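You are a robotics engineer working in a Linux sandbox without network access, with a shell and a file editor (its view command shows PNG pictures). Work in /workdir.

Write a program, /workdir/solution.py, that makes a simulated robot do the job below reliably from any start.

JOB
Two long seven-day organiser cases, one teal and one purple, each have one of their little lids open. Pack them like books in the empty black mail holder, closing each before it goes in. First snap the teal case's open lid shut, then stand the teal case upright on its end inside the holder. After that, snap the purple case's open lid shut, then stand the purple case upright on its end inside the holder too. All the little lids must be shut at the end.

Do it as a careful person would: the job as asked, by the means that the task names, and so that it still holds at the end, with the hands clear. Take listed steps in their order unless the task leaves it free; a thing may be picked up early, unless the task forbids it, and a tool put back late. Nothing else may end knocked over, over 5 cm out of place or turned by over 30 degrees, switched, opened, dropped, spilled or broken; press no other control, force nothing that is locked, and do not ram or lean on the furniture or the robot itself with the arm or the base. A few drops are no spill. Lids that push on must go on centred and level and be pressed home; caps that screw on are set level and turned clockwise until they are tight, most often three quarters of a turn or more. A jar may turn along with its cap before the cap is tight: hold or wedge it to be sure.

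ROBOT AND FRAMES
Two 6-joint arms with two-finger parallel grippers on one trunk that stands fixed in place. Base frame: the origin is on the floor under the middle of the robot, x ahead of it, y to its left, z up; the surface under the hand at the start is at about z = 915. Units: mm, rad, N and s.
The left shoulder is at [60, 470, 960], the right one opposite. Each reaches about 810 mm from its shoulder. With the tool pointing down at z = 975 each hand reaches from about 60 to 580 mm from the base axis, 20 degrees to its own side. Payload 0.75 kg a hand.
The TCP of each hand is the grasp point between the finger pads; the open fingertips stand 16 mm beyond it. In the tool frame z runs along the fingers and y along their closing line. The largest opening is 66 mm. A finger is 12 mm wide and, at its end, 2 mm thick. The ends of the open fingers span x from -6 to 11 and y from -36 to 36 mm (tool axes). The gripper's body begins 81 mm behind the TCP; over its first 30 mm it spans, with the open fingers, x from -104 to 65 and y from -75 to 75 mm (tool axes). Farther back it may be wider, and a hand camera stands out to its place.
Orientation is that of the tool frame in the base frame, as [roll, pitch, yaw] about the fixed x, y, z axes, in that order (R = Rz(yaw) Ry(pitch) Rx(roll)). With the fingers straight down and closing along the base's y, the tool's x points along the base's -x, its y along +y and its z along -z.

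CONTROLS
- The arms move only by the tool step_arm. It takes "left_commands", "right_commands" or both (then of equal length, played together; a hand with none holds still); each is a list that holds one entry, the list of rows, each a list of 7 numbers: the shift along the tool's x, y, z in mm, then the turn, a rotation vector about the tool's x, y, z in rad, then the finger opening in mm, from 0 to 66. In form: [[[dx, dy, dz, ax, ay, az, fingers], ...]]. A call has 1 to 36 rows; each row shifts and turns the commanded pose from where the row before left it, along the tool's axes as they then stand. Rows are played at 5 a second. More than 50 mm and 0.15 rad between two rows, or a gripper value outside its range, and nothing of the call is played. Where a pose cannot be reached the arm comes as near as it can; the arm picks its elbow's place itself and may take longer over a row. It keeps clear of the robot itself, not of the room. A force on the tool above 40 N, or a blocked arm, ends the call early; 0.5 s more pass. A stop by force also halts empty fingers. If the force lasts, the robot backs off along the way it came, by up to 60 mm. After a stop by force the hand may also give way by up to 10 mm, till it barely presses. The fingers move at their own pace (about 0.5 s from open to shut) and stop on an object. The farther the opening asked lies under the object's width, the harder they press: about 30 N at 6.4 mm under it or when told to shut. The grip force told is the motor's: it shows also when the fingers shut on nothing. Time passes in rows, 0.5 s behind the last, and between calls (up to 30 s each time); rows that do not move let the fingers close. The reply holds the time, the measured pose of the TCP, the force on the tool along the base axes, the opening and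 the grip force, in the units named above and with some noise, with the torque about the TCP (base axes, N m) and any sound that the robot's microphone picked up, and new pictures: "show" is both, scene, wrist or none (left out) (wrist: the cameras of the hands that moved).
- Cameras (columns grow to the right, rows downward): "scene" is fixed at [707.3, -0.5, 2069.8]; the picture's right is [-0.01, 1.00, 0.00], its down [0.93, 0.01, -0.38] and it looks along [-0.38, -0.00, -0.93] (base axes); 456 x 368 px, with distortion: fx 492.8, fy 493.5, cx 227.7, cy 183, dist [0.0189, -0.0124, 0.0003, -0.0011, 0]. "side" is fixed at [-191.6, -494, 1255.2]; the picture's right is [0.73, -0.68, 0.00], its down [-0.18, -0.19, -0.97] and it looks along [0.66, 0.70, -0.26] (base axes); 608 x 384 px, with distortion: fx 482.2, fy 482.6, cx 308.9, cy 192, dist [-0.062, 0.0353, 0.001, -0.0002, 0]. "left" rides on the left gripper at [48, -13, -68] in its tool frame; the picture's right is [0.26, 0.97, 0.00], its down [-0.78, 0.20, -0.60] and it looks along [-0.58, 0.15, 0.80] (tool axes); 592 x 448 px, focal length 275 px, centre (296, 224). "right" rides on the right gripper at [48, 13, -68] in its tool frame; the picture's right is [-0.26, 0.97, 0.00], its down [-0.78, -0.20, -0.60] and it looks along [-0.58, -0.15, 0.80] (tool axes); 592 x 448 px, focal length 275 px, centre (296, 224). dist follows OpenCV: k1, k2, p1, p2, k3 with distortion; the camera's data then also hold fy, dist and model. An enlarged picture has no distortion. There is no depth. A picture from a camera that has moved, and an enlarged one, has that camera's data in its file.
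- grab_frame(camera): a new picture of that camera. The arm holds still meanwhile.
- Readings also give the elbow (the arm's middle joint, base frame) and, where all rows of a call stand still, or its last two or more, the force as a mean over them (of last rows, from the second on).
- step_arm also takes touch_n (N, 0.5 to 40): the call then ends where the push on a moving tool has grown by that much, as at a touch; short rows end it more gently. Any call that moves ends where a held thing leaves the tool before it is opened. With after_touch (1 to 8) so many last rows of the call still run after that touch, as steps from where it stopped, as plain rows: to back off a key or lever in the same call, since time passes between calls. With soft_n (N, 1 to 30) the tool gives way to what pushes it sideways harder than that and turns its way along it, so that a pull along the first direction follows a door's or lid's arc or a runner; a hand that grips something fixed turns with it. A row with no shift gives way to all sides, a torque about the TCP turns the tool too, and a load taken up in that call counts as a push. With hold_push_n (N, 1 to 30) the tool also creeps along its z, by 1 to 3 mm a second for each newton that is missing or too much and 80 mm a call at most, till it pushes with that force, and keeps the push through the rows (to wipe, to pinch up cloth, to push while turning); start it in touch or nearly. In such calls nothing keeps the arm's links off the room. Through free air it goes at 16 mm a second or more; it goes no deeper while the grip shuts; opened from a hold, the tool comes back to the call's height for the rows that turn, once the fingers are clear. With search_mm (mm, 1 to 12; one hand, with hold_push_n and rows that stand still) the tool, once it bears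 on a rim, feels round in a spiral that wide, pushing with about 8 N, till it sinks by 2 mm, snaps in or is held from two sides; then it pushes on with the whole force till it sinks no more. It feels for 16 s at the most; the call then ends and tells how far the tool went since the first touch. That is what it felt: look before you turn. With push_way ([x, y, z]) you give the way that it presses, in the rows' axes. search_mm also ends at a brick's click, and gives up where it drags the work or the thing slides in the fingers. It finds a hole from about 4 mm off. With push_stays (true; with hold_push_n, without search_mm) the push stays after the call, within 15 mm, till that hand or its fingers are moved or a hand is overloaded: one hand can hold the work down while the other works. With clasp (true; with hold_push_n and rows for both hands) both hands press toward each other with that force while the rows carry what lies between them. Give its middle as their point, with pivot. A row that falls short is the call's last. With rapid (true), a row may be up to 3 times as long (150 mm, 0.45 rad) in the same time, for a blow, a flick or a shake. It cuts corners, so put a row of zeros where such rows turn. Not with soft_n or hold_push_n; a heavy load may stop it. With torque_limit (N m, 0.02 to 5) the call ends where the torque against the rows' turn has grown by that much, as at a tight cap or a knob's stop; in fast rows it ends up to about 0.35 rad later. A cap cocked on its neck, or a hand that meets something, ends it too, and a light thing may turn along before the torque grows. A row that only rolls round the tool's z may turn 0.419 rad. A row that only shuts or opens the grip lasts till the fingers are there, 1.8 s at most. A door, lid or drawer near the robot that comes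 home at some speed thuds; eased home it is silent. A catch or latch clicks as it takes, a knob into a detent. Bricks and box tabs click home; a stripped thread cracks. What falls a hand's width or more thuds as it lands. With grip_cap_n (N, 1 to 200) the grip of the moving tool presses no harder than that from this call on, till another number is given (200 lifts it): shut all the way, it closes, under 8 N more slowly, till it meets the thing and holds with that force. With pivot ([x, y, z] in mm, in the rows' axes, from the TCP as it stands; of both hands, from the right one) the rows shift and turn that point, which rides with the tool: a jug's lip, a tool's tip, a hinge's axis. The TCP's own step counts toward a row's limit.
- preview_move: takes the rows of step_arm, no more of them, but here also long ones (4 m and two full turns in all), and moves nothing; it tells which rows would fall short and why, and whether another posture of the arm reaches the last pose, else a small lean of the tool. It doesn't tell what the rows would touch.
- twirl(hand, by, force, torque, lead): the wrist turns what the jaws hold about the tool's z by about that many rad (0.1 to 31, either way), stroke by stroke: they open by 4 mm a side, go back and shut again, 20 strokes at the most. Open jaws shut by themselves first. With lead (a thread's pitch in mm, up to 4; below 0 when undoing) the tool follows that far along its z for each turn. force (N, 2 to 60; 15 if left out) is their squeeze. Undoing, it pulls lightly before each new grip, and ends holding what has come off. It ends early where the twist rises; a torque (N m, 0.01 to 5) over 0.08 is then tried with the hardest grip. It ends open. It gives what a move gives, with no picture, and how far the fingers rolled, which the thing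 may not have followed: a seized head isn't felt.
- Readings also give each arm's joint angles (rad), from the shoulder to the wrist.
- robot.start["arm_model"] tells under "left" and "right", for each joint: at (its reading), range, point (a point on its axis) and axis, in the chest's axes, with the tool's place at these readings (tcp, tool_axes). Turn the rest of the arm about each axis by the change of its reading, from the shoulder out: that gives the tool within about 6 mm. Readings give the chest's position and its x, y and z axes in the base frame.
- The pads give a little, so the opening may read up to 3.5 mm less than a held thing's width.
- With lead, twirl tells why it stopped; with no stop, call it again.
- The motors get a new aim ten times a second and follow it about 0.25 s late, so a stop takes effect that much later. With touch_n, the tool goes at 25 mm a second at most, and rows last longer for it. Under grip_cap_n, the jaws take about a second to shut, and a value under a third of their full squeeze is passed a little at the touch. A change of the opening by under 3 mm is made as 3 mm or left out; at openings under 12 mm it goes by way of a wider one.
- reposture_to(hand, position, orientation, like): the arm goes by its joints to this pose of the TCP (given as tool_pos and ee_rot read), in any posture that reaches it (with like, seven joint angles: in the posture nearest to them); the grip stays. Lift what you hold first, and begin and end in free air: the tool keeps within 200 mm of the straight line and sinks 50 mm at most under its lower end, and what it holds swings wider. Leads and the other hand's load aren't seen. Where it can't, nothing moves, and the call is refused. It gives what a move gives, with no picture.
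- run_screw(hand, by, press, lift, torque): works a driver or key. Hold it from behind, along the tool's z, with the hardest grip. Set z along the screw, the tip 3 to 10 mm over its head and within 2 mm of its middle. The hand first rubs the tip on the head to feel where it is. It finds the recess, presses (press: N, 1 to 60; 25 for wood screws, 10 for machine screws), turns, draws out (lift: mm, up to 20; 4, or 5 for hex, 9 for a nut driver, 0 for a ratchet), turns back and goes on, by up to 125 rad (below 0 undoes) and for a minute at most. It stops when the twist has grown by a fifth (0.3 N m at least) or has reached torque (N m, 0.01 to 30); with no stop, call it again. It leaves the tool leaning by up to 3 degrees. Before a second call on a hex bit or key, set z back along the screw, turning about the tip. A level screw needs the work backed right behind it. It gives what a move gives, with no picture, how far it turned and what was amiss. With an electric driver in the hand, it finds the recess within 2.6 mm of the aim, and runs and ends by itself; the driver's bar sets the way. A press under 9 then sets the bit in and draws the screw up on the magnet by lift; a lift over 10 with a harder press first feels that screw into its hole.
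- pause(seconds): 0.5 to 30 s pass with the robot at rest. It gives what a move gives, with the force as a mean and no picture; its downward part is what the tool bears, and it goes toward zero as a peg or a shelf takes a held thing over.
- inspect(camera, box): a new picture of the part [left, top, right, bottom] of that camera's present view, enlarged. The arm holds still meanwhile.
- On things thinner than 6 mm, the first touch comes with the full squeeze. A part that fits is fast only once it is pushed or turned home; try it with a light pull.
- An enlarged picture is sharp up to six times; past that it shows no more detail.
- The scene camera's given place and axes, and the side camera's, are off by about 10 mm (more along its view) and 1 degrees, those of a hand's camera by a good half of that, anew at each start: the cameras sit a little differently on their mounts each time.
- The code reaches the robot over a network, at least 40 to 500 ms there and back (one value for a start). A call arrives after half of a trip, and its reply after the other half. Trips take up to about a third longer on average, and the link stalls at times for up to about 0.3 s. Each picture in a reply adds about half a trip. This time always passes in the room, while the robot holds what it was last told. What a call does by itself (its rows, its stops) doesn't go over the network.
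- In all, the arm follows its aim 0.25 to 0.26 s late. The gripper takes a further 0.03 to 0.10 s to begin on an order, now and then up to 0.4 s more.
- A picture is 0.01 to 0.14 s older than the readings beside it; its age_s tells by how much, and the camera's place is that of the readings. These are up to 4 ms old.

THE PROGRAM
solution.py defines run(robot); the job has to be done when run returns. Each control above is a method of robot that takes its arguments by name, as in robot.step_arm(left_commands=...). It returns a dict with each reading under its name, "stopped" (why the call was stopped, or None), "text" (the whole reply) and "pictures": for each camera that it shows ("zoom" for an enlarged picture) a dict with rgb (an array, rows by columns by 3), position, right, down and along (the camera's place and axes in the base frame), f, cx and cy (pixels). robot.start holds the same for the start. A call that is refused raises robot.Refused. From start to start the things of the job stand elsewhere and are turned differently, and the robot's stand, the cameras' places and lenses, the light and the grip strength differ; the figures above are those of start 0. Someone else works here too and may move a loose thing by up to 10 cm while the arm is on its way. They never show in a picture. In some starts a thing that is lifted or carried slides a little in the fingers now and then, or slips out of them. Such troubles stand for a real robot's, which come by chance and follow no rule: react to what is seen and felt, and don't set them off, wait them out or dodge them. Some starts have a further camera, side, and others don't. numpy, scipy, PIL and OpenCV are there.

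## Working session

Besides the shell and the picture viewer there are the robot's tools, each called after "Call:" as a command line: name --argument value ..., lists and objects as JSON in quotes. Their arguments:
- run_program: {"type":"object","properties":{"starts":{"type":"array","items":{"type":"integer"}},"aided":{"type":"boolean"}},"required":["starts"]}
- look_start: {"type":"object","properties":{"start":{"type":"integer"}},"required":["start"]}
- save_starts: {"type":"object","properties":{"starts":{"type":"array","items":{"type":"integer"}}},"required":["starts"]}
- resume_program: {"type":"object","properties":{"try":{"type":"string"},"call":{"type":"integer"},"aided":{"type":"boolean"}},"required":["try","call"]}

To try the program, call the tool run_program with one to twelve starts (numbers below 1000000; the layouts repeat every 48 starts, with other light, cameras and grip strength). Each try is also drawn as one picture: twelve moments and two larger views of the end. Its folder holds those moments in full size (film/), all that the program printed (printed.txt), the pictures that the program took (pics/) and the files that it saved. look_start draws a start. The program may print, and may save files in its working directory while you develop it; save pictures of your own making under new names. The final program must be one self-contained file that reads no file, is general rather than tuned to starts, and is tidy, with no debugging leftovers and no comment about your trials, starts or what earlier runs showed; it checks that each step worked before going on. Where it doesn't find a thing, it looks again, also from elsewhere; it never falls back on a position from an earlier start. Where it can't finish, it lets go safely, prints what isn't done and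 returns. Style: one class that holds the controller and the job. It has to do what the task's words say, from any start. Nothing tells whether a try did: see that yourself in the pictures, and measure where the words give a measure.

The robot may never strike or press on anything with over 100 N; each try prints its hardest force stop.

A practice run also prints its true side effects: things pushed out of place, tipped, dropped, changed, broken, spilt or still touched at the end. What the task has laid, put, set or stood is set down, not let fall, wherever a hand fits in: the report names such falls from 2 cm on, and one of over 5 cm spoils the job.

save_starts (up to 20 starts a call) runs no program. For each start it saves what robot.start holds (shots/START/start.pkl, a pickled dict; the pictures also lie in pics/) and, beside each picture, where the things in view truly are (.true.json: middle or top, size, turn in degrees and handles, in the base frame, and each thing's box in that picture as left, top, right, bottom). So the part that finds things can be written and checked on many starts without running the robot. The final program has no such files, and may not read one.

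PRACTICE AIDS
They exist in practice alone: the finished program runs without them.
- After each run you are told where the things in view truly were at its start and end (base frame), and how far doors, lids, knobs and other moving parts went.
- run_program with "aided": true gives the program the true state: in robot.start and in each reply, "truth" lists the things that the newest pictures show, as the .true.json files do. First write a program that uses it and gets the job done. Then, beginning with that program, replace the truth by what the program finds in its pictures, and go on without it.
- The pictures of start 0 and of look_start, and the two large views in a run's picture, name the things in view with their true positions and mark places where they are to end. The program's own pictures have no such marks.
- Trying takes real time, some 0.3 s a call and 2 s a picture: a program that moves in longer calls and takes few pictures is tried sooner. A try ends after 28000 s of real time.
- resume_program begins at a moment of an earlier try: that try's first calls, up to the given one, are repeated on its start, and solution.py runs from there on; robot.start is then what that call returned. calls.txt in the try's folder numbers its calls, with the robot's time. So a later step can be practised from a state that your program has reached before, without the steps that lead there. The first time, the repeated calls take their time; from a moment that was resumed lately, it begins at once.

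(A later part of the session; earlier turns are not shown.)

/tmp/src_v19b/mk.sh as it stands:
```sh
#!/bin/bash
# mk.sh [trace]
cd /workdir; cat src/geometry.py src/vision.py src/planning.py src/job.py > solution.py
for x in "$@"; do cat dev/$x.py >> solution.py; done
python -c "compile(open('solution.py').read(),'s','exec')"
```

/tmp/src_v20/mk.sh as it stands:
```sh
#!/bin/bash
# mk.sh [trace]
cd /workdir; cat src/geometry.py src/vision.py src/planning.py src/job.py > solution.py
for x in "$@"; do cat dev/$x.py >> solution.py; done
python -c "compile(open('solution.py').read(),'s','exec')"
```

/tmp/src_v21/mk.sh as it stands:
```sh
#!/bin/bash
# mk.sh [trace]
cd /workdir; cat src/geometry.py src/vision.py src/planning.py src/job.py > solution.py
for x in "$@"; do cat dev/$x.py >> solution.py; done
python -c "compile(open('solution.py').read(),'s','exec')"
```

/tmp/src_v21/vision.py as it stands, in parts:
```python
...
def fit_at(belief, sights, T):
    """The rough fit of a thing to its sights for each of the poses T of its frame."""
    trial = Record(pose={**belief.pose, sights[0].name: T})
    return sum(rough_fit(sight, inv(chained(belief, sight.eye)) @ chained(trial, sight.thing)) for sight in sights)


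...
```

```bash
cd /workdir && cat src/job.py | sed -n 1,400p
```

```text
# ---------------------------------------------------------------- the job

class Packer:
    """Drives the robot through the job. A step that doesn't go as planned raises RuntimeError."""

    def __init__(self, robot):
        self.robot, self.now = robot, robot.start
        views = {name: make_view(picture) for name, picture in robot.start["pictures"].items()}
        self.cameras = {name: views[name] for name in ("scene", "side") if name in views}
        self.belief = self.prior = blank_belief()      # as it is now, and as it was before the last look
        for name, view in self.cameras.items():
            assume(self.belief, name, view.T, (8, 8, 8, 0.7, 0.7, 0.7))
        self.arms = [Record(side=side, skew=np.eye(4), jacobian=np.zeros((6, 6)), lead=np.zeros(6), avoid=[],
                            opening=WIDE_OPEN, home=None, seen_at=None, trail=[]) for side in SHOULDER]
        for arm in self.arms:
            arm.lens = inv(self.reading(arm)) @ views[arm.side].T
            arm.fingers = [self.finger_sight(arm, views[arm.side])]
            assume(self.belief, arm.side, np.eye(4), (3, 3, 3, 1.5, 1.5, 4))
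            assume(self.belief, arm.side + " lens", arm.lens, (4, 4, 5, 0.4, 0.4, 0.4))
        self.found = []        # the things whose places are known
        self.displaced = []    # those that the last look did not find there
        self.lids = {name: {} for name in ("holder",) + COLOURS}      # the open lids, with their angles
        self.touched = {}      # the cases that the fingers have been at, with the lids that are yet to snap shut
        self.packed = []       # the cases that stand in the holder
        self.held = None       # the case in the fingers: its colour, the arm, the grasp and the plan
        self.corner = None     # where the holder first stood, once it has been moved
        self.slots = None      # the places along the holder for the first case, with their costs
        self.aim = None        # the pose that a hand last went for
        self.shunned = []      # such poses that led to a setback
        self.setbacks = []     # since the last lid was shut or case packed
        self.silent = []       # the lids that were pressed as hard as can be without a click, once for each time
        self.clicks = 0
        self.surveyed = False  # whether the work has been seen with both arms out of the way
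        self.unsure = True     # whether everything has to be looked at before the next step
        self.update(robot.start)

    # ------------------------------------------------------------ where things are

    def update(self, reply):
        """Take in a reply's readings."""
        self.now = reply
        for arm in self.arms:
            before, arm.jacobian = arm.jacobian, tool_jacobian(arm.side, self.joints(arm))
            carry_over(self.belief, arm.side, arm.jacobian - before)
        self.believe(self.belief)

    def reading(self, arm):
        R = Rotation.from_euler("xyz", self.now[arm.side + "_ee_rot"]).as_matrix()
        return pose(R, self.now[arm.side + "_tool_pos"])

    def joints(self, arm):
        return np.delete(self.now[arm.side + "_joint angles"], 2)

    def width(self, arm):
        return self.now[arm.side + "_width"]

    def hand(self, arm):
        return self.reading(arm) @ arm.skew

    def reading_for(self, arm, T):
        """What the readings will be when the real hand is at T."""
        q = joints_for(arm, T)
        change = tool_jacobian(arm.side, q) - arm.jacobian if np.isfinite(q).all() else np.zeros((6, 6))
        return T @ inv(nudge(arm.skew, change @ self.belief.offsets[arm.side + " joints"]))

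    def other(self, arm):
        return self.arms[arm is self.arms[0]]

    def chain(self, name):
        if self.held and name == self.held.colour:
            return [self.reading(self.held.arm), self.held.arm.side, name, inv(self.held.grasp)]
        return ["holder", name] if name in self.packed else [name]

    def where(self, name):
        return chained(self.belief, self.chain(name))

    def from_holder(self, colour):
        return inv(self.where("holder")) @ self.where(colour)

    def unpacked(self):
        return [colour for colour in COLOURS if colour not in self.packed]

    def leaning(self):
        """The cases that are in the holder, but not as they should be."""
        return [colour for colour in self.unpacked() if colour in self.found and is_inside(self.from_holder(colour))]

    def grasp(self):
        """The hand in the held case's frame."""
        return inv(self.where(self.held.colour)) @ self.hand(self.held.arm)

    def shape(self, name):
        T = self.where(name)
        return holder_solid(T) if name == "holder" else case_solid(T, self.lids[name])

    def world(self, without=None):
        """The obstacles, as planning needs them."""
        H = self.where("holder")
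        room = H if self.corner is None else self.corner
        cases = [colour for colour in COLOURS if colour != without and colour in self.found]
        return Record(H=H, room=room, holder=holder_solid(H), fixed=moved(room, KEEP_OUT) + ROBOT_STAND,
                      counter=box((*COUNTER_FROM, -400), (*COUNTER_TO, 0), room), shunned=self.shunned,
                      standing=[b for colour in cases if colour in self.packed for b in self.shape(colour)],
                      lying=[b for colour in cases if colour not in self.packed for b in self.shape(colour)])

    # ------------------------------------------------------------ looking

    def believe(self, belief):
        self.belief = belief
        for arm in self.arms:
            arm.skew = belief.pose[arm.side]

    def wide_shots(self, margin, boxes=()):
        """The fixed cameras' pictures, enlarged round the boxes and the things found, with the cameras' chains."""
        corners = np.array(list(product((-1, 1), repeat=3)))
        boxes = [*boxes] + [b for name in self.found for b in self.shape(name)]
        points = np.vstack([apply(T, corners * half) for T, half in boxes])
        shots = []
        for camera, whole in self.cameras.items():
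            X = apply(inv(self.belief.pose[camera]), points)
            u, rim = project(whole, X), margin * whole.K[0, 0] / X[:, 2].mean()
            half = min(((np.ptp(u, axis=0) + 2 * rim) / whole.size).max(), 1) * whole.size / 2
            middle = np.clip((u.min(0) + u.max(0)) / 2, half, whole.size - half)
            part = np.r_[middle - half, middle + half].round().astype(int).tolist()
            view = make_view(self.robot.inspect(camera=camera, box=part)["pictures"]["zoom"])
            shots.append((view, [camera, inv(whole.T) @ view.T]))
        return shots

    def whole_shots(self):
        return [(make_view(self.robot.grab_frame(camera=camera)["pictures"][camera]), [camera])
                for camera in self.cameras]

    def hand_shot(self, arm):
        view = make_view(self.robot.grab_frame(camera=arm.side)["pictures"][arm.side])
        return view, [self.reading(arm), arm.side, arm.side + " lens"]

    def screens(self, name, eye):
        """The boxes that may hide a thing from a camera at 'eye'; the holder's plate does so only from behind."""
        boxes = [b for colour in COLOURS if colour != name and colour in self.found for b in self.shape(colour)]
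        if name != "holder" and "holder" in self.found:
            pocket, plate = self.shape("holder")
            boxes += [pocket] + [plate] * bool(apply(inv(plate[0]), eye)[1] > -20)
        return boxes + [self.world().counter] * bool(eye[2] < COUNTER_Z + 10)

    def sights(self, shots, name):
        balls = [arm_balls(arm.side, self.joints(arm), self.width(arm), arm.skew) for arm in self.arms]
        centres, radii = map(np.concatenate, zip(*balls))
        sights = []
        for view, eye in shots:
            T = chained(self.belief, eye)
            sights.append(Record(name=name, lids=self.lids[name], view=view, eye=eye, thing=self.chain(name),
                                 depth=depth_map(view, T, centres, radii, self.screens(name, T[:3, 3]))))
        return sights

    def finger_sight(self, arm, view):
        return Record(name=arm.side + " lens", lids={}, opening=self.width(arm), view=view, eye=[arm.side + " lens"],
                      thing=[], depth=np.full(view.im.shape[:2], 1e4, np.float32))

    def calibrate(self, arm, sight):
        """Find out how a hand's camera sits on its mount, from its first sights of the open fingers."""
        def merit(belief):      # sights against a bright background count most
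            return sum(finger_contrast(one, inv(belief.pose[one.name])[None])[0] ** 2 for one in arm.fingers)

        arm.fingers.append(sight)
        best = max((refitted(self.belief, arm.fingers, T, (1.5, 1.5, 2, 0.4, 0.4, 0.4))
                    for T in lens_poses(arm.lens, arm.fingers)), key=merit)
        if arm.seen_at is None or merit(best) > 1.1 * merit(self.belief):
            loosen(best, arm.side, (3, 3, 3, 0, 0, 0))
            self.believe(best)

    def find_holder(self, shots):
        """Search for the holder, among the poses that leave the cases on the counter."""
        cases = [self.where(colour)[:, 3] for colour in COLOURS if colour in self.found]
        sights = self.sights(shots, "holder")
        T = poses_on_counter(self.belief, sights, [np.eye(4)], cases[-1] if cases else AHEAD, 450)
        astray = sum(~on_counter((inv(T) @ case)[:, :2], (0, 0, 0, 70)) for case in cases) + np.zeros(len(T))
        best = identify(self.belief, sights, best_fits(self.belief, sights, T[astray == astray.min()], 5), 30 * LEVEL)
        if best.score < 15:
            raise RuntimeError("the holder is not to be seen")
        self.believe(best.belief)
        self.found = [name for name in self.found if name != "holder"] + ["holder"]

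    def case_fits(self, sights, here):
        """The best fits of a case, last known to be 'here', among ever less likely kinds of poses."""
        def fit(T, free, spread, fewest_lids=0):
            return identify(self.belief, sights, best_fits(self.belief, sights, T, 3, free), spread, fewest_lids)

        def lying(rests):      # neither through the holder nor far off the counter
            K = poses_on_counter(self.belief, sights, rests, AHEAD, 500)
            astray = gaps(apply(K, CASE_POINTS[::5]), 0, world.holder) < -15
            astray |= ~on_counter((inv(world.room) @ K)[:, :2, 3], (-100,) * 4)
            return K[astray == astray.min()] if "holder" in self.found else K

        world, fewest = self.world(), int(sights[0].name not in self.touched)      # at first one lid is open
        if "holder" in self.found and is_inside(inv(world.H) @ here):
            yield identify(self.belief, sights, [here], 3 * ANYHOW)
        yield max(identify(self.belief, sights, [here], 3 * LEVEL, fewest),
                  fit(lying(RESTS[:1]), LEVEL, 30 * LEVEL, fewest), key=lambda result: result.score)
        if "holder" in self.found:
            for lean in 0, 42 * DEG, -42 * DEG:
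                rough = fit(world.H @ poses_in_holder(lean), ANYHOW, 6 * ANYHOW).belief.pose[sights[0].name]
                yield identify(self.belief, sights, [spun(self.belief, sights, rough)], 2 * ANYHOW)
            yield fit(lying(RESTS[1:]), LEVEL, 10 * LEVEL + ANYHOW)
            yield fit(lying(propped_rests()), ANYHOW, 6 * ANYHOW)

    def find_case(self, colour, shots):
        """Search for a case and note whether it stands in the holder; whether it was found."""
        here, best = self.where(colour), Record(score=-15, share=0)
        self.found, self.packed = ([name for name in names if name != colour] for names in (self.found, self.packed))
        assume(self.belief, colour, here, ANYHOW)
        for fit in self.case_fits(self.sights(shots, colour), here):
            if fit.score > best.score + 20:
                best = fit
            if best.share > (0.75 if colour in self.touched else 0.5):
                break
        if best.score < 5:
            return False
        self.believe(best.belief)
        self.found.append(colour)
        self.lids[colour] = {**dict.fromkeys(self.touched.get(colour, ()), AJAR), **best.lids}
        if "holder" in self.found and is_packed(self.from_holder(colour)) and not self.lids[colour]:
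            self.note_packed(colour)
        return True

    def note_packed(self, colour):
        assume(self.belief, colour, self.from_holder(colour), (4, 4, 2, 3, 3, 3))
        self.packed.append(colour)

    def note_shut(self, colour, lid):
        del self.lids[colour][lid]
        self.touched[colour] = set(self.lids[colour])

    def seek(self, colour):
        """Search for a case with a hand's camera as well, over the counter and over the holder."""
        for spot in apply(self.world().room, (60, -170, 0)), apply(self.where("holder"), (0, 0, RIM)):
            plan = safest([plan_overlook(arm, self.belief.pose[arm.side + " lens"], spot, self.world())
                           for arm in self.arms])
            self.reach(plan.arm, plan.pose)
            self.look(plan.arm)
            found = self.find_case(colour, self.whole_shots() + [self.hand_shot(plan.arm)])
            self.park(plan.arm)
            if found:
                return
        raise RuntimeError(f"{title(colour)} is not to be seen")

    def has_moved(self, name, shots):
        """Whether a thing on the counter is now better seen somewhere else; if so, it is believed to be there."""
        sights, here = self.sights(shots, name), self.where(name)
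        near = poses_on_counter(self.belief, sights, [rest_of(here)], here[:2, 3], 140)
        places = best_fits(self.belief, sights, near, 2)
        fits, way = fit_at(self.belief, sights, np.array([here, places[0]])), twist(here, places[0])
        if fits[1] < fits[0] + 0.05 or np.linalg.norm(way[:2]) < 9 and abs(np.sin(way[5])) < 0.07:
            return False
        best = identify(self.belief, sights, places, 10 * LEVEL)
        if best.score < max(identify(self.belief, sights, [here], 2 * LEVEL).score, 0) + 40:
            return False
        self.believe(best.belief)
        far = size_of(twist(here, self.where(name))) > 12
        if far and name == "holder" and self.corner is None:
            self.corner = here
        return far

    def has_slid(self, sights, belief):
        """Whether the held case is better seen somewhere else in the fingers than that belief has it."""
        if share_seen(belief, sights) > 0.7:
            return False
        colour, slip = self.held.colour, self.belief.pose[self.held.colour]
        places = [slip, *best_fits(self.belief, sights, poses_in_hand(slip), 2, ANYHOW)]
        best = identify(self.belief, sights, places, 6 * ANYHOW)
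        if best.score < support(belief, sights) + 25:
            return False
        assume(self.belief, colour, best.belief.pose[colour], 2 * ANYHOW)
        return True

    def look(self, arm, wide=True):
        """Bring the belief up to date with a hand's camera and, if wide, the fixed ones; each thing's sights."""
        if arm.seen_at is None:
            self.grip(arm, WIDE_OPEN / 2)
            arm.fingers.append(self.finger_sight(arm, self.hand_shot(arm)[0]))
            self.grip(arm, WIDE_OPEN)
        close, shots = self.hand_shot(arm), self.wide_shots(70) if wide else []
        fingers = [] if self.held else [self.finger_sight(arm, close[0])]
        if fingers and arm.opening and len(arm.fingers) < 7:
            self.calibrate(arm, *fingers)
        loose = [name for name in self.found if self.chain(name) == [name]]
        self.displaced = [name for name in loose if wide and self.has_moved(name, shots)]
        for name in loose:
            loosen(self.belief, name, LEVEL)
        way = 0 if arm.seen_at is None else min(np.linalg.norm(self.joints(arm) - arm.seen_at), 1)
        loosen(self.belief, arm.side, np.repeat([1 + 2 * way, 0.7 + way], 3))
        arm.seen_at = self.joints(arm)
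        if self.held:
            loosen(self.belief, self.held.colour, (3, 1, 3, 2, 4, 2))
        seen = {name: self.sights(shots + [close], name) for name in self.found}
        sights = sum(seen.values(), [])
        self.prior, belief = self.belief, adjusted(self.belief, sights + fingers)
        if self.held and self.has_slid(seen[self.held.colour], belief):
            belief = adjusted(self.belief, sights)
        nearby = [seen[name][-1] for name in self.found]
        sound = [sight for sight in sights if share_seen(belief, [sight]) > 0.25]
        other = share_seen(belief, nearby) < 0.7 and realigned(self.belief, arm.side, sights + fingers, nearby)
        if other and support(other, sights) > support(belief, sights) + 40:
            belief = other
        elif len(sound) < len(sights):
            belief = adjusted(self.belief, sound + fingers)
        self.believe(belief)
        self.displaced += [name for name in ("holder", *self.packed)
                           if wide and not self.is_seen(seen[name]) and support(belief, seen[name]) < -35]
        return seen

    def still_holds(self, load):
        """Whether the hand's camera shows the held case still at 'load' in the tool frame."""
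        arm, colour = self.held.arm, self.held.colour
        if share_seen(self.belief, self.sights([self.hand_shot(arm)], colour)) < 0.55:
            self.look(arm)
        return size_of(twist(load, inv(self.grasp()))) < 14

    def is_seen(self, sights):
        return any(support(self.belief, [sight]) >= 10 for sight in sights)

    def confirm(self, sights):
        """Make sure that the last look saw a thing where it is believed to be, and found nothing moved."""
        if self.displaced:
            self.aim = None
            raise RuntimeError(f"{title(self.displaced[0])} has been moved")
        if not self.is_seen(sights):
            raise RuntimeError(f"{title(sights[0].name)} is not seen where it should be")

    def was_mistaken(self, sights):
        """Whether a close look shows a case turned otherwise, or with other lids open; if so, that is believed."""
        colour, here = sights[0].name, self.prior.pose[sights[0].name]
        if colour in self.leaning() and share_seen(self.belief, sights) < 0.7:
            best = identify(self.prior, sights, [spun(self.prior, sights, here)], 2 * ANYHOW)
        else:
            best = identify(self.prior, sights, [here, here @ pose(turn(2, np.pi), (0, -8, 0))], 3 * LEVEL)
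        turned = np.linalg.norm(twist(here, best.belief.pose[colour])[3:]) > 10 * DEG
        otherwise = turned or best.lids.keys() - self.lids[colour]
        if not otherwise or best.score < max(support(self.belief, sights), 0) + 30:
            return False
        self.believe(best.belief)
        self.lids[colour] = best.lids
        return True

    def realign(self, shots):
        """Search for the pose of each fixed camera whose picture fits the belief badly; whether one was put right."""
        seen, before = [self.sights(shots, name) for name in self.found], self.belief
        for camera, own in zip(self.cameras, zip(*seen)):
            if share_seen(self.belief, own) < 0.7:
                other = realigned(self.belief, camera, sum(seen, []), own)
                if support(other, sum(seen, [])) > support(self.belief, sum(seen, [])) + 40:
                    self.believe(other)
        return self.belief is not before

    def first_look(self):
        """Find the things roughly, before an arm moves far; if the holder is hidden, draw the hands back a little."""
        shots = self.whole_shots()
        for colour in COLOURS:
            self.find_case(colour, shots) or self.find_case(colour, shots[:1])
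        self.realign(shots)
        try:
            self.find_holder(self.wide_shots(300) if self.found else shots)
        except RuntimeError:
            for arm in self.arms:
                self.play(arm, np.array([shift(-30, 0, 20) @ self.hand(arm)]), 6)
                arm.trail.clear()
            raise

    def survey(self):
        """Move both arms out of the way and find everything afresh."""
        if "holder" not in self.found:
            self.first_look()
        for arm in self.arms:
            self.park(arm)
            if arm.opening < WIDE_OPEN:
                self.grip(arm, WIDE_OPEN)
        shots = self.wide_shots(50, [box(*WORK_AREA, self.world().room)])
        for _ in range(3):
            if self.surveyed:
                self.has_moved("holder", shots)
            else:
                self.find_holder(shots)
            missing = [colour for colour in COLOURS if not self.find_case(colour, shots)]
            if missing or self.leaning():      # once more, knowing what the other case hides
                missing = [colour for colour in COLOURS if not self.find_case(colour, shots)]
            if not self.realign(shots):
                break
        self.surveyed = True
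        for arm in self.arms:
            arm.avoid = arm_solid(self.other(arm).side, self.other(arm).home)
        for colour in missing:
            self.seek(colour)

    # ------------------------------------------------------------ moving

    def waypoints(self, arm, poses):
        """The commands that take the hand through the poses: a joint that turns back gets a lead on its friction."""
        q, start = inverse(arm.side, self.reading(arm)), arm.lead
        for T in poses:
            goal = inverse(arm.side, T)
```

```bash
cd /workdir && cat src/job.py | sed -n '401,$p'
```

```text
            if np.isfinite(goal - q).all():
                most, before = slack(arm.side, goal), arm.lead
                arm.lead = np.clip(before + 6 * (goal - q), -most, most)
                if np.abs(arm.lead - before).max() > 0.005:
                    yield forward(arm.side, q + arm.lead - start)[0]
                T = forward(arm.side, goal + arm.lead - start)[0]
            yield T
            q = goal

    def send(self, arm, poses, step, **options):
        """Move the hand through the given poses, at most 'step' mm a row; whether no force stopped it."""
        here, rows, goals = self.reading(arm), [], [self.reading_for(arm, T) for T in poses]
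        for goal in goals if options else self.waypoints(arm, goals):
            d = twist(here, goal)
            count = int(max(np.linalg.norm(d[:3]), 280 * np.linalg.norm(d[3:])) / step) + 1
            for T in nudge(here, d * np.arange(1, count + 1)[:, None] / count):
                rows.append([*twist(np.eye(4), inv(here) @ T).tolist(), float(arm.opening)])
                here = T
        arm.trail.append(self.hand(arm))
        for first in range(0, len(rows), 36):
            self.update(self.robot.step_arm(**{arm.side + "_commands": [rows[first:first + 36]]}, **options))
            self.clicks += "heard" in self.now and "click" in str(self.now["heard"])
            if options or self.now["stopped"]:
                arm.lead = slack(arm.side, self.joints(arm)) * (0, 1, 0, 0, 0, 0)
            if self.held and self.width(self.held.arm) < 15:
                colour, self.held.arm.opening, self.held, self.aim = self.held.colour, WIDE_OPEN, None, None
                self.found.remove(colour)
                raise RuntimeError(f"{title(colour)} has slipped out of the fingers")
            if self.now["stopped"]:
                return False
            if "out of reach" in self.now["text"] and size_of(twist(self.hand(arm), poses[-1])) > 20:
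                raise RuntimeError(f"the {arm.side} arm fell short")
        return True

    def play(self, arm, poses, step=12):
        """Like send, but a stop is a setback; a stretched arm first tries again, so that its frictions cancel."""
        done = self.send(arm, poses, step)
        if not done and self.joints(arm)[2] < STRETCHED:
            nearest = np.argmin([size_of(twist(self.hand(arm), T)) for T in poses])
            done = self.send(arm, list(zigzag(arm, [self.hand(arm), *poses[nearest:]])), step)
        if not done:
            raise RuntimeError(f"the {arm.side} arm has met something")

    def move(self, arm, T, within=2.0, step=12):
        """Move the hand straight to T, and make up for what the soft joints fall short."""
        clicks = self.clicks
        for attempt in range(8):
            self.play(arm, np.array([T, T]), step)
            if size_of(twist(self.hand(arm), T)) < within + max(attempt - 2, 0) or self.clicks > clicks:
                return
        raise RuntimeError(f"the {arm.side} hand is held up")

    def grip(self, arm, opening):
        arm.opening = opening
        self.play(arm, np.array([self.hand(arm)] * 2))

    def press(self, arm, force, over):
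        """Let the hand sink, over the given pose, till it presses with that force; whether no force stopped it."""
        here = self.hand(arm)
        T = shift(z=here[2, 3] - over[2, 3]) @ over
        return self.send(arm, np.array([T] * 8), 4, hold_push_n=force, push_way=(-here[2, :3]).tolist())

    def travel(self, arm, goal):
        """Take the arm to a posture, round all obstacles; whether it got there. It halts if its load slides."""
        held = self.held if self.held and self.held.arm is arm else None
        load, world = held and inv(self.grasp()), self.world(held and held.colour)
        mover = Record(**{**vars(arm), "avoid": arm_solid(self.other(arm).side, self.joints(self.other(arm)))})
        way = plan_travel(mover, self.joints(arm), goal, load, world) if leeway(goal) > -0.02 else None
        if way is None:
            raise RuntimeError(f"there is no clear way for the {arm.side} arm")
        for a, b in zip(way, way[1:]):
            q = joint_line(a, b, 25 if held else 32)
            for part in np.array_split(q, len(q) // (5 if held else 12) + 1):
                self.play(arm, forward(arm.side, part)[0] @ mover.skew, 40)
                arm.trail.clear()
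                if held and not self.still_holds(load):
                    held.mishaps += 1
                    return False
        return True

    def reach(self, arm, T):
        """Take the hand to a pose; whether it got there."""
        self.park(self.other(arm))
        self.aim = T
        arrived = self.travel(arm, joints_for(arm, T))
        if arrived:
            self.move(arm, T, 4)
        return arrived

    def back_off(self, arm):
        """Lift shut fingers off whatever they touch; take others back the way they came out of free air."""
        trail, shut = np.array(arm.trail[::-1]), self.width(arm) < 15
        lifts = shift(z=np.array([55, 40, 25, 15])) @ self.hand(arm)
        try:
            if shut:
                self.move(arm, lifts[np.minimum(leeway(joints_for(arm, lifts)), 0).argmax()], 12)
            if not self.held:
                self.grip(arm, WIDE_OPEN)
            if not shut:
                self.play(arm, trail, 8)
        finally:
            arm.trail.clear()

    def park(self, arm):
        if arm.home is None:
            eyes = [self.belief.pose[camera][:3, 3] for camera in self.cameras]
            arm.home = resting_posture(arm, self.joints(arm), eyes, self.world())
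        if np.abs(self.joints(arm) - arm.home).max() > 0.15:
            self.travel(arm, arm.home)

    # ------------------------------------------------------------ the steps

    def stroke(self, colour, plan):
        """Lead the shut fingers, by sight, along a stroke's path till they hover to press; whether they did."""
        arm = plan.arm
        self.reach(arm, self.where(colour) @ plan.path[0])
        sights = self.look(arm)[colour]
        if self.was_mistaken(sights):
            return False
        self.confirm(sights)
        seen_close = self.is_seen(sights[-1:])
        self.grip(arm, 0)
        self.move(arm, self.where(colour) @ plan.path[0], 3)
        self.move(arm, self.where(colour) @ plan.path[1], 3)
        sights = self.look(arm, wide=False)[colour]
        if not seen_close:
            self.confirm(sights)
        self.touched[colour] = set(self.lids[colour])
        self.move(arm, self.where(colour) @ plan.path[1])
        self.play(arm, self.where(colour) @ plan.path[2:], 5)
        self.move(arm, self.where(colour) @ plan.path[-1], step=5)
        return True

    def lift_off(self, colour, plan):
        """End a stroke: lift the fingers off the case, open them and look at it; its sights."""
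        arm = plan.arm
        self.move(arm, shift(z=30) @ self.hand(arm), 8)
        self.move(arm, self.where(colour) @ plan.path[0], 10)
        self.grip(arm, WIDE_OPEN)
        arm.trail.clear()
        loosen(self.belief, colour, 6 * LEVEL)
        return self.look(arm)[colour]

    def drag(self, colour, plan):
        """Draw a case along the counter with the fingertips on its lids."""
        if not self.stroke(colour, plan):
            return
        start = self.where(colour)
        for share in (0, 1, 1):
            if not self.press(plan.arm, 7, shift(*share * plan.way) @ start @ plan.path[-1]):
                raise RuntimeError(f"{title(colour)} can't be drawn along")
        assume(self.belief, colour, shift(*plan.way) @ start, 3 * LEVEL)
        self.lift_off(colour, plan)
        if size_of(twist(shift(*plan.way) @ start, self.where(colour))) > 0.6 * np.linalg.norm(plan.way):
            raise RuntimeError(f"{title(colour)} has not followed the fingers")

    def turn_up(self, colour):
        """Tip a case that lies on its side back onto its underside."""
        plan = plan_righting(self.arms, self.where(colour), self.lids[colour], self.world(colour))
        if plan.risk > TOO_RISKY:
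            raise RuntimeError(f"{title(colour)} can't be turned lids up")
        self.unsure = self.stroke(colour, plan)

    def shut_lid(self, colour):
        """Sweep an open lid forward with the fingertips and press it, harder and harder, till it clicks."""
        plan = plan_closing(self.arms, self.where(colour), self.lids[colour], self.world(colour))
        if plan.risk > TOO_RISKY:
            raise RuntimeError(f"the open lid of {title(colour)} is out of reach")
        arm, lids, clicks = plan.arm, self.lids[colour], self.clicks
        lid = min(lids)
        try:
            if not self.stroke(colour, plan):
                return
            lids[lid] = AJAR
            loosen(self.belief, colour, 2 * LEVEL)
            self.look(arm, wide=False)
            spot = self.where(colour) @ plan.path[-1]
            if self.clicks == clicks:
                self.move(arm, spot, 1.5, 5)
            for force in (8, 12, 16, 20, 24, 27, 30):
                if self.clicks > clicks or not self.press(arm, force, spot):
                    break
        finally:
            if self.clicks > clicks:
                self.note_shut(colour, lid)
        sights = self.lift_off(colour, plan)
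        if lid in lids:      # the more often it is pressed in vain, the likelier it is that it is home already
            shut = with_lids(sights, {i: angle for i, angle in lids.items() if i != lid})
            if support(self.belief, shut) - support(self.belief, sights) > 20 - 15 * self.silent.count((colour, lid)):
                self.note_shut(colour, lid)
            self.silent.append((colour, lid))
        lids.update(read_lids(self.belief, sights, (20, 45, 70)))
        if lid in lids:
            raise RuntimeError(f"the lid of {title(colour)} has not snapped shut")
        self.setbacks.clear()

    def take(self, colour):
        """Pick a case up, in the grasp that suits its way into the holder or, if it isn't its turn, out of it."""
        def plan_from(face):
            if colour == first:
                return plan_standing(self.arms, face, K, slots, world)
            return plan_removal(self.arms, face, K, world)

        world, K, (first, *later) = self.world(colour), self.where(colour), self.unpacked()
        if later and self.slots is None:
            self.slots = slot_costs(self.arms, self.where(later[0]), world)
        slots = self.slots if later else dict.fromkeys(SLOTS, 0)
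        faces = range(4) if colour in self.leaning() and not self.lids[colour] else [face_up(K)]
        plan = safest([Record(**vars(plan_from(face)), face=face) for face in faces])
        if plan.risk > TOO_RISKY:
            raise RuntimeError(f"there is no safe grasp on {title(colour)}")
        arm, plan.slots, plan.start = plan.arm, slots, K
        self.reach(arm, K @ plan.grasp @ shift(z=-55))
        sights = self.look(arm)[colour]
        if self.was_mistaken(sights):
            return
        self.confirm(sights)
        self.touched[colour] = set(self.lids[colour])
        self.move(arm, self.where(colour) @ plan.grasp @ shift(z=-40))
        self.confirm(self.look(arm, wide=False)[colour])
        self.move(arm, self.where(colour) @ plan.grasp @ shift(z=-34), 1.5)
        self.move(arm, self.where(colour) @ plan.grasp, step=6)
        self.grip(arm, 0)
        if abs(self.width(arm) - GRIP_WIDTHS[plan.face]) > 10:
            raise RuntimeError(f"the fingers have not got {title(colour)} as planned")
        grasp = inv(self.where(colour)) @ self.hand(arm)
        grasp = grasp @ shift(y=(inv(grasp) @ plan.grasp)[1, 3])      # the fingers have centred the case
        self.held = Record(colour=colour, arm=arm, grasp=grasp, plan=plan, origin=self.hand(arm), mishaps=0)
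        assume(self.belief, colour, np.eye(4), (2, 1.5, 2, 3, 3, 3))
        arm.trail = [pick_path(self.hand(arm))[-1]]
        self.move(arm, arm.trail[0], 8, 8)
        arm.trail.clear()
        self.confirm(self.look(arm)[colour])

    def steer(self, target, within):
        """Bring the held case, by sight, to the pose that target() gives."""
        arm, colour = self.held.arm, self.held.colour
        for _ in range(4):
            self.move(arm, target() @ self.grasp(), 1.5, 8)
            self.confirm(self.look(arm)[colour])
            miss = size_of(twist(self.where(colour), target()))
            if miss < within:
                return
        if miss > 2.5 * within:
            raise RuntimeError(f"{title(colour)} doesn't follow the hand")

    def let_go(self, by_sight=True):
        """Set the held case down on what lies just under it, open the fingers and draw them back."""
        arm, colour, start = self.held.arm, self.held.colour, self.hand(self.held.arm)
        for step in range(8):
            before = self.hand(arm)[2, 3]
            if self.press(arm, 2, start) and step and before - self.hand(arm)[2, 3] < 1.5:
                break
        T = self.where(colour)
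        if by_sight and height_of(T) > FLOOR + 12:
            raise RuntimeError(f"{title(colour)} has not come down")
        self.play(arm, np.array([shift(z=2) @ self.hand(arm)]), 4)      # takes the load off, lest the hand jump
        self.held = None
        assume(self.belief, colour, T, (4, 4, 2, 2, 2, 3))
        arm.trail = [self.hand(arm) @ shift(z=-50)]
        self.grip(arm, WIDE_OPEN)
        self.move(arm, arm.trail[0], 10, 6)
        arm.trail.clear()

    def lay_down(self, goal):
        """Lay the held case on the counter, at the goal or as near it as its grasp allows."""
        arm, colour, world = self.held.arm, self.held.colour, self.world(self.held.colour)
        places = lying_places(self.held.plan.face, world)
        risks = pick_table(arm, places, self.grasp()[None], world)[:, 0]
        best = (risks + (np.abs(places - goal)[:, :3] * (10, 10, 10, 0.1)).max((1, 2))).argmin()
        if risks[best] > TOO_RISKY:
            raise RuntimeError(f"there is no place to lay {title(colour)} down")
        if not self.reach(arm, shift(z=45) @ places[best] @ self.grasp()):
            return
        self.confirm(self.look(arm)[colour])
        self.steer(lambda: shift(z=14) @ places[best], 4)
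        self.let_go()
        assume(self.belief, colour, places[best], 6 * LEVEL)
        self.confirm(self.look(arm)[colour])

    def put_back(self):
        """Set the held case down, by feel, where it was picked up."""
        arm, origin = self.held.arm, self.held.origin
        if self.reach(arm, pick_path(origin)[-1]):
            self.move(arm, shift(z=20) @ origin, 5, 8)
            self.let_go(by_sight=False)
            self.unsure = True

    def way_in(self):
        """The held case's path into the holder, in the holder's frame; None if its grasp allows no safe one."""
        held, world = self.held, self.world(self.held.colour)
        risk, path = placings(held.arm, self.grasp()[None], np.sign(held.plan.path[-1][2, :1]), held.plan.slots, world)
        return inv(world.H) @ path[0] if risk[0] < held.plan.risk + 8 else None

    def stand(self, path):
        """Lower the held case along its path into the holder and leave it standing there."""
        arm, colour = self.held.arm, self.held.colour
        if not self.reach(arm, self.where("holder") @ path[0] @ self.grasp()):
            return
        seen = self.look(arm)
        self.confirm(seen[colour])
        self.confirm(seen["holder"])
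        path = self.way_in()
        if path is None:
            raise RuntimeError(f"{title(colour)} can't go in as it is held")
        far = size_of(twist(self.from_holder(colour), path[0])) > 30
        if far and not self.reach(arm, self.where("holder") @ path[0] @ self.grasp()):
            return
        for k, within in ((1, 5), (2, None), (3, 5), (4, None), (5, 5), (6, 3)):
            if within:
                self.steer(lambda: self.where("holder") @ path[k], within)
            else:
                self.move(arm, self.where("holder") @ path[k] @ self.grasp(), 3, 8)
        self.let_go()
        self.note_packed(colour)
        self.setbacks.clear()
        self.look(arm)
        self.unsure = True

    def advance(self, colour):
        """Take the next step with a case that is not in the fingers."""
        K, lids = self.where(colour), self.lids[colour]
        level = abs(K[2, 0]) < 0.12 and height_of(K) < 8
        plan = level and face_up(K) == 0 and plan_dragging(self.arms, K, lids, self.world(colour))
        if plan:
            self.drag(colour, plan)
        elif lids and K[2, 2] > 0.9:
            self.shut_lid(colour)
        elif lids and level and face_up(K) % 2:
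            self.turn_up(colour)
        else:
            self.take(colour)

    def carry_on(self):
        """Take the next step with the held case."""
        plan = self.held.plan
        if self.held.mishaps >= MOST_MISHAPS:
            return self.put_back()
        path = None if plan.path is None or self.lids[self.held.colour] else self.way_in()
        if path is None:
            self.lay_down(plan.start if plan.goal is None else plan.goal)
        else:
            self.stand(path)

    def attempt(self, step):
        """Take stock if need be, then take a step; whether all went well."""
        self.aim = None
        try:
            if self.unsure:
                for arm in self.arms:
                    if arm.trail:
                        self.back_off(arm)
                if not self.held:
                    self.survey()
                self.unsure = False
            step()
            return True
        except (RuntimeError, ValueError, self.robot.Refused) as trouble:
            print("setback:", trouble)
            self.setbacks.append(str(trouble))
            self.shunned += [self.aim] * (self.aim is not None)
            self.unsure = True
            if self.held:
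                self.held.mishaps += 3
            return False

    def go_on(self):
        if self.held:
            self.carry_on()
        elif self.leaning():
            self.take(self.leaning()[-1])
        elif self.unpacked():
            self.advance(self.unpacked()[0])

    def withdraw(self):
        for _ in range(4):
            if self.held:
                self.put_back()
        for arm in self.arms:
            self.park(arm)

    def is_stuck(self):
        last = self.setbacks[-MOST_REPEATS:]
        return len(self.setbacks) > MOST_SETBACKS or len(last) == MOST_REPEATS and len(set(last)) == 1

    def run(self):
        """Go on step by step till a fresh look shows both cases packed; else withdraw and tell what is left."""
        for _ in range(MOST_STEPS):
            self.attempt(self.go_on)
            if not (self.unsure or self.unpacked()):
                return
            if self.is_stuck():
                break
        for _ in range(3):
            if self.attempt(self.withdraw):
                break
        if self.unsure:
            print("not done: the last check of where everything is")
        for colour in self.unpacked():
            if self.lids[colour]:
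                print(f"not done: a lid of {title(colour)} is open")
            print(f"not done: {title(colour)} doesn't stand in the holder")


def run(robot):
    Packer(robot).run()
```

```bash
cd /workdir && sed -i 's/    trial = Record(pose={\*\*belief.pose, sights\[0\].name: T})/    guess = Record(pose={**belief.pose, sights[0].name: T})/; s/chained(trial, sight.thing)/chained(guess, sight.thing)/' src/vision.py && src/mk.sh && grep -n -i "trial" solution.py; sed -n 731,735p solution.py; awk 'length>120' solution.py; python -m pyflakes solution.py 2>&1 | head; cp solution.py /tmp/solution_v21_final.py; md5sum solution.py; ls runs | sed 's/.*start//' | sort -n | uniq | tr '\n' ' '
```

```text
def fit_at(belief, sights, T):
    """The rough fit of a thing to its sights for each of the poses T of its frame."""
    guess = Record(pose={**belief.pose, sights[0].name: T})
    return sum(rough_fit(sight, inv(chained(belief, sight.eye)) @ chained(guess, sight.thing)) for sight in sights)

python3.13: No module named pyflakes
d53dc2ad59bcc3f318cbf12642b20511  solution.py
0 1 7 12 16 20 22 25 49 51 55 56 60 64 75 81 88 99 100 101 103 108 112 113 115 122 136 171 242 250 255 263 264 267 268 275 277 285 301 302 305 306 308 314 315 325 326 327 336 337 338 339 341 342 344 345 346 347 348 350 351 352 353 354 355 356 358 359 360 361 362 364 365 366 368 369 370 371 372 373 374 376 377 379 380 381 383 384 385 386 388 391 401 405 408 415 424 444 445 446 451 452 453 457 468 473 479 481 483 484 487 488 490 491 495 496 507 509 520 
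```

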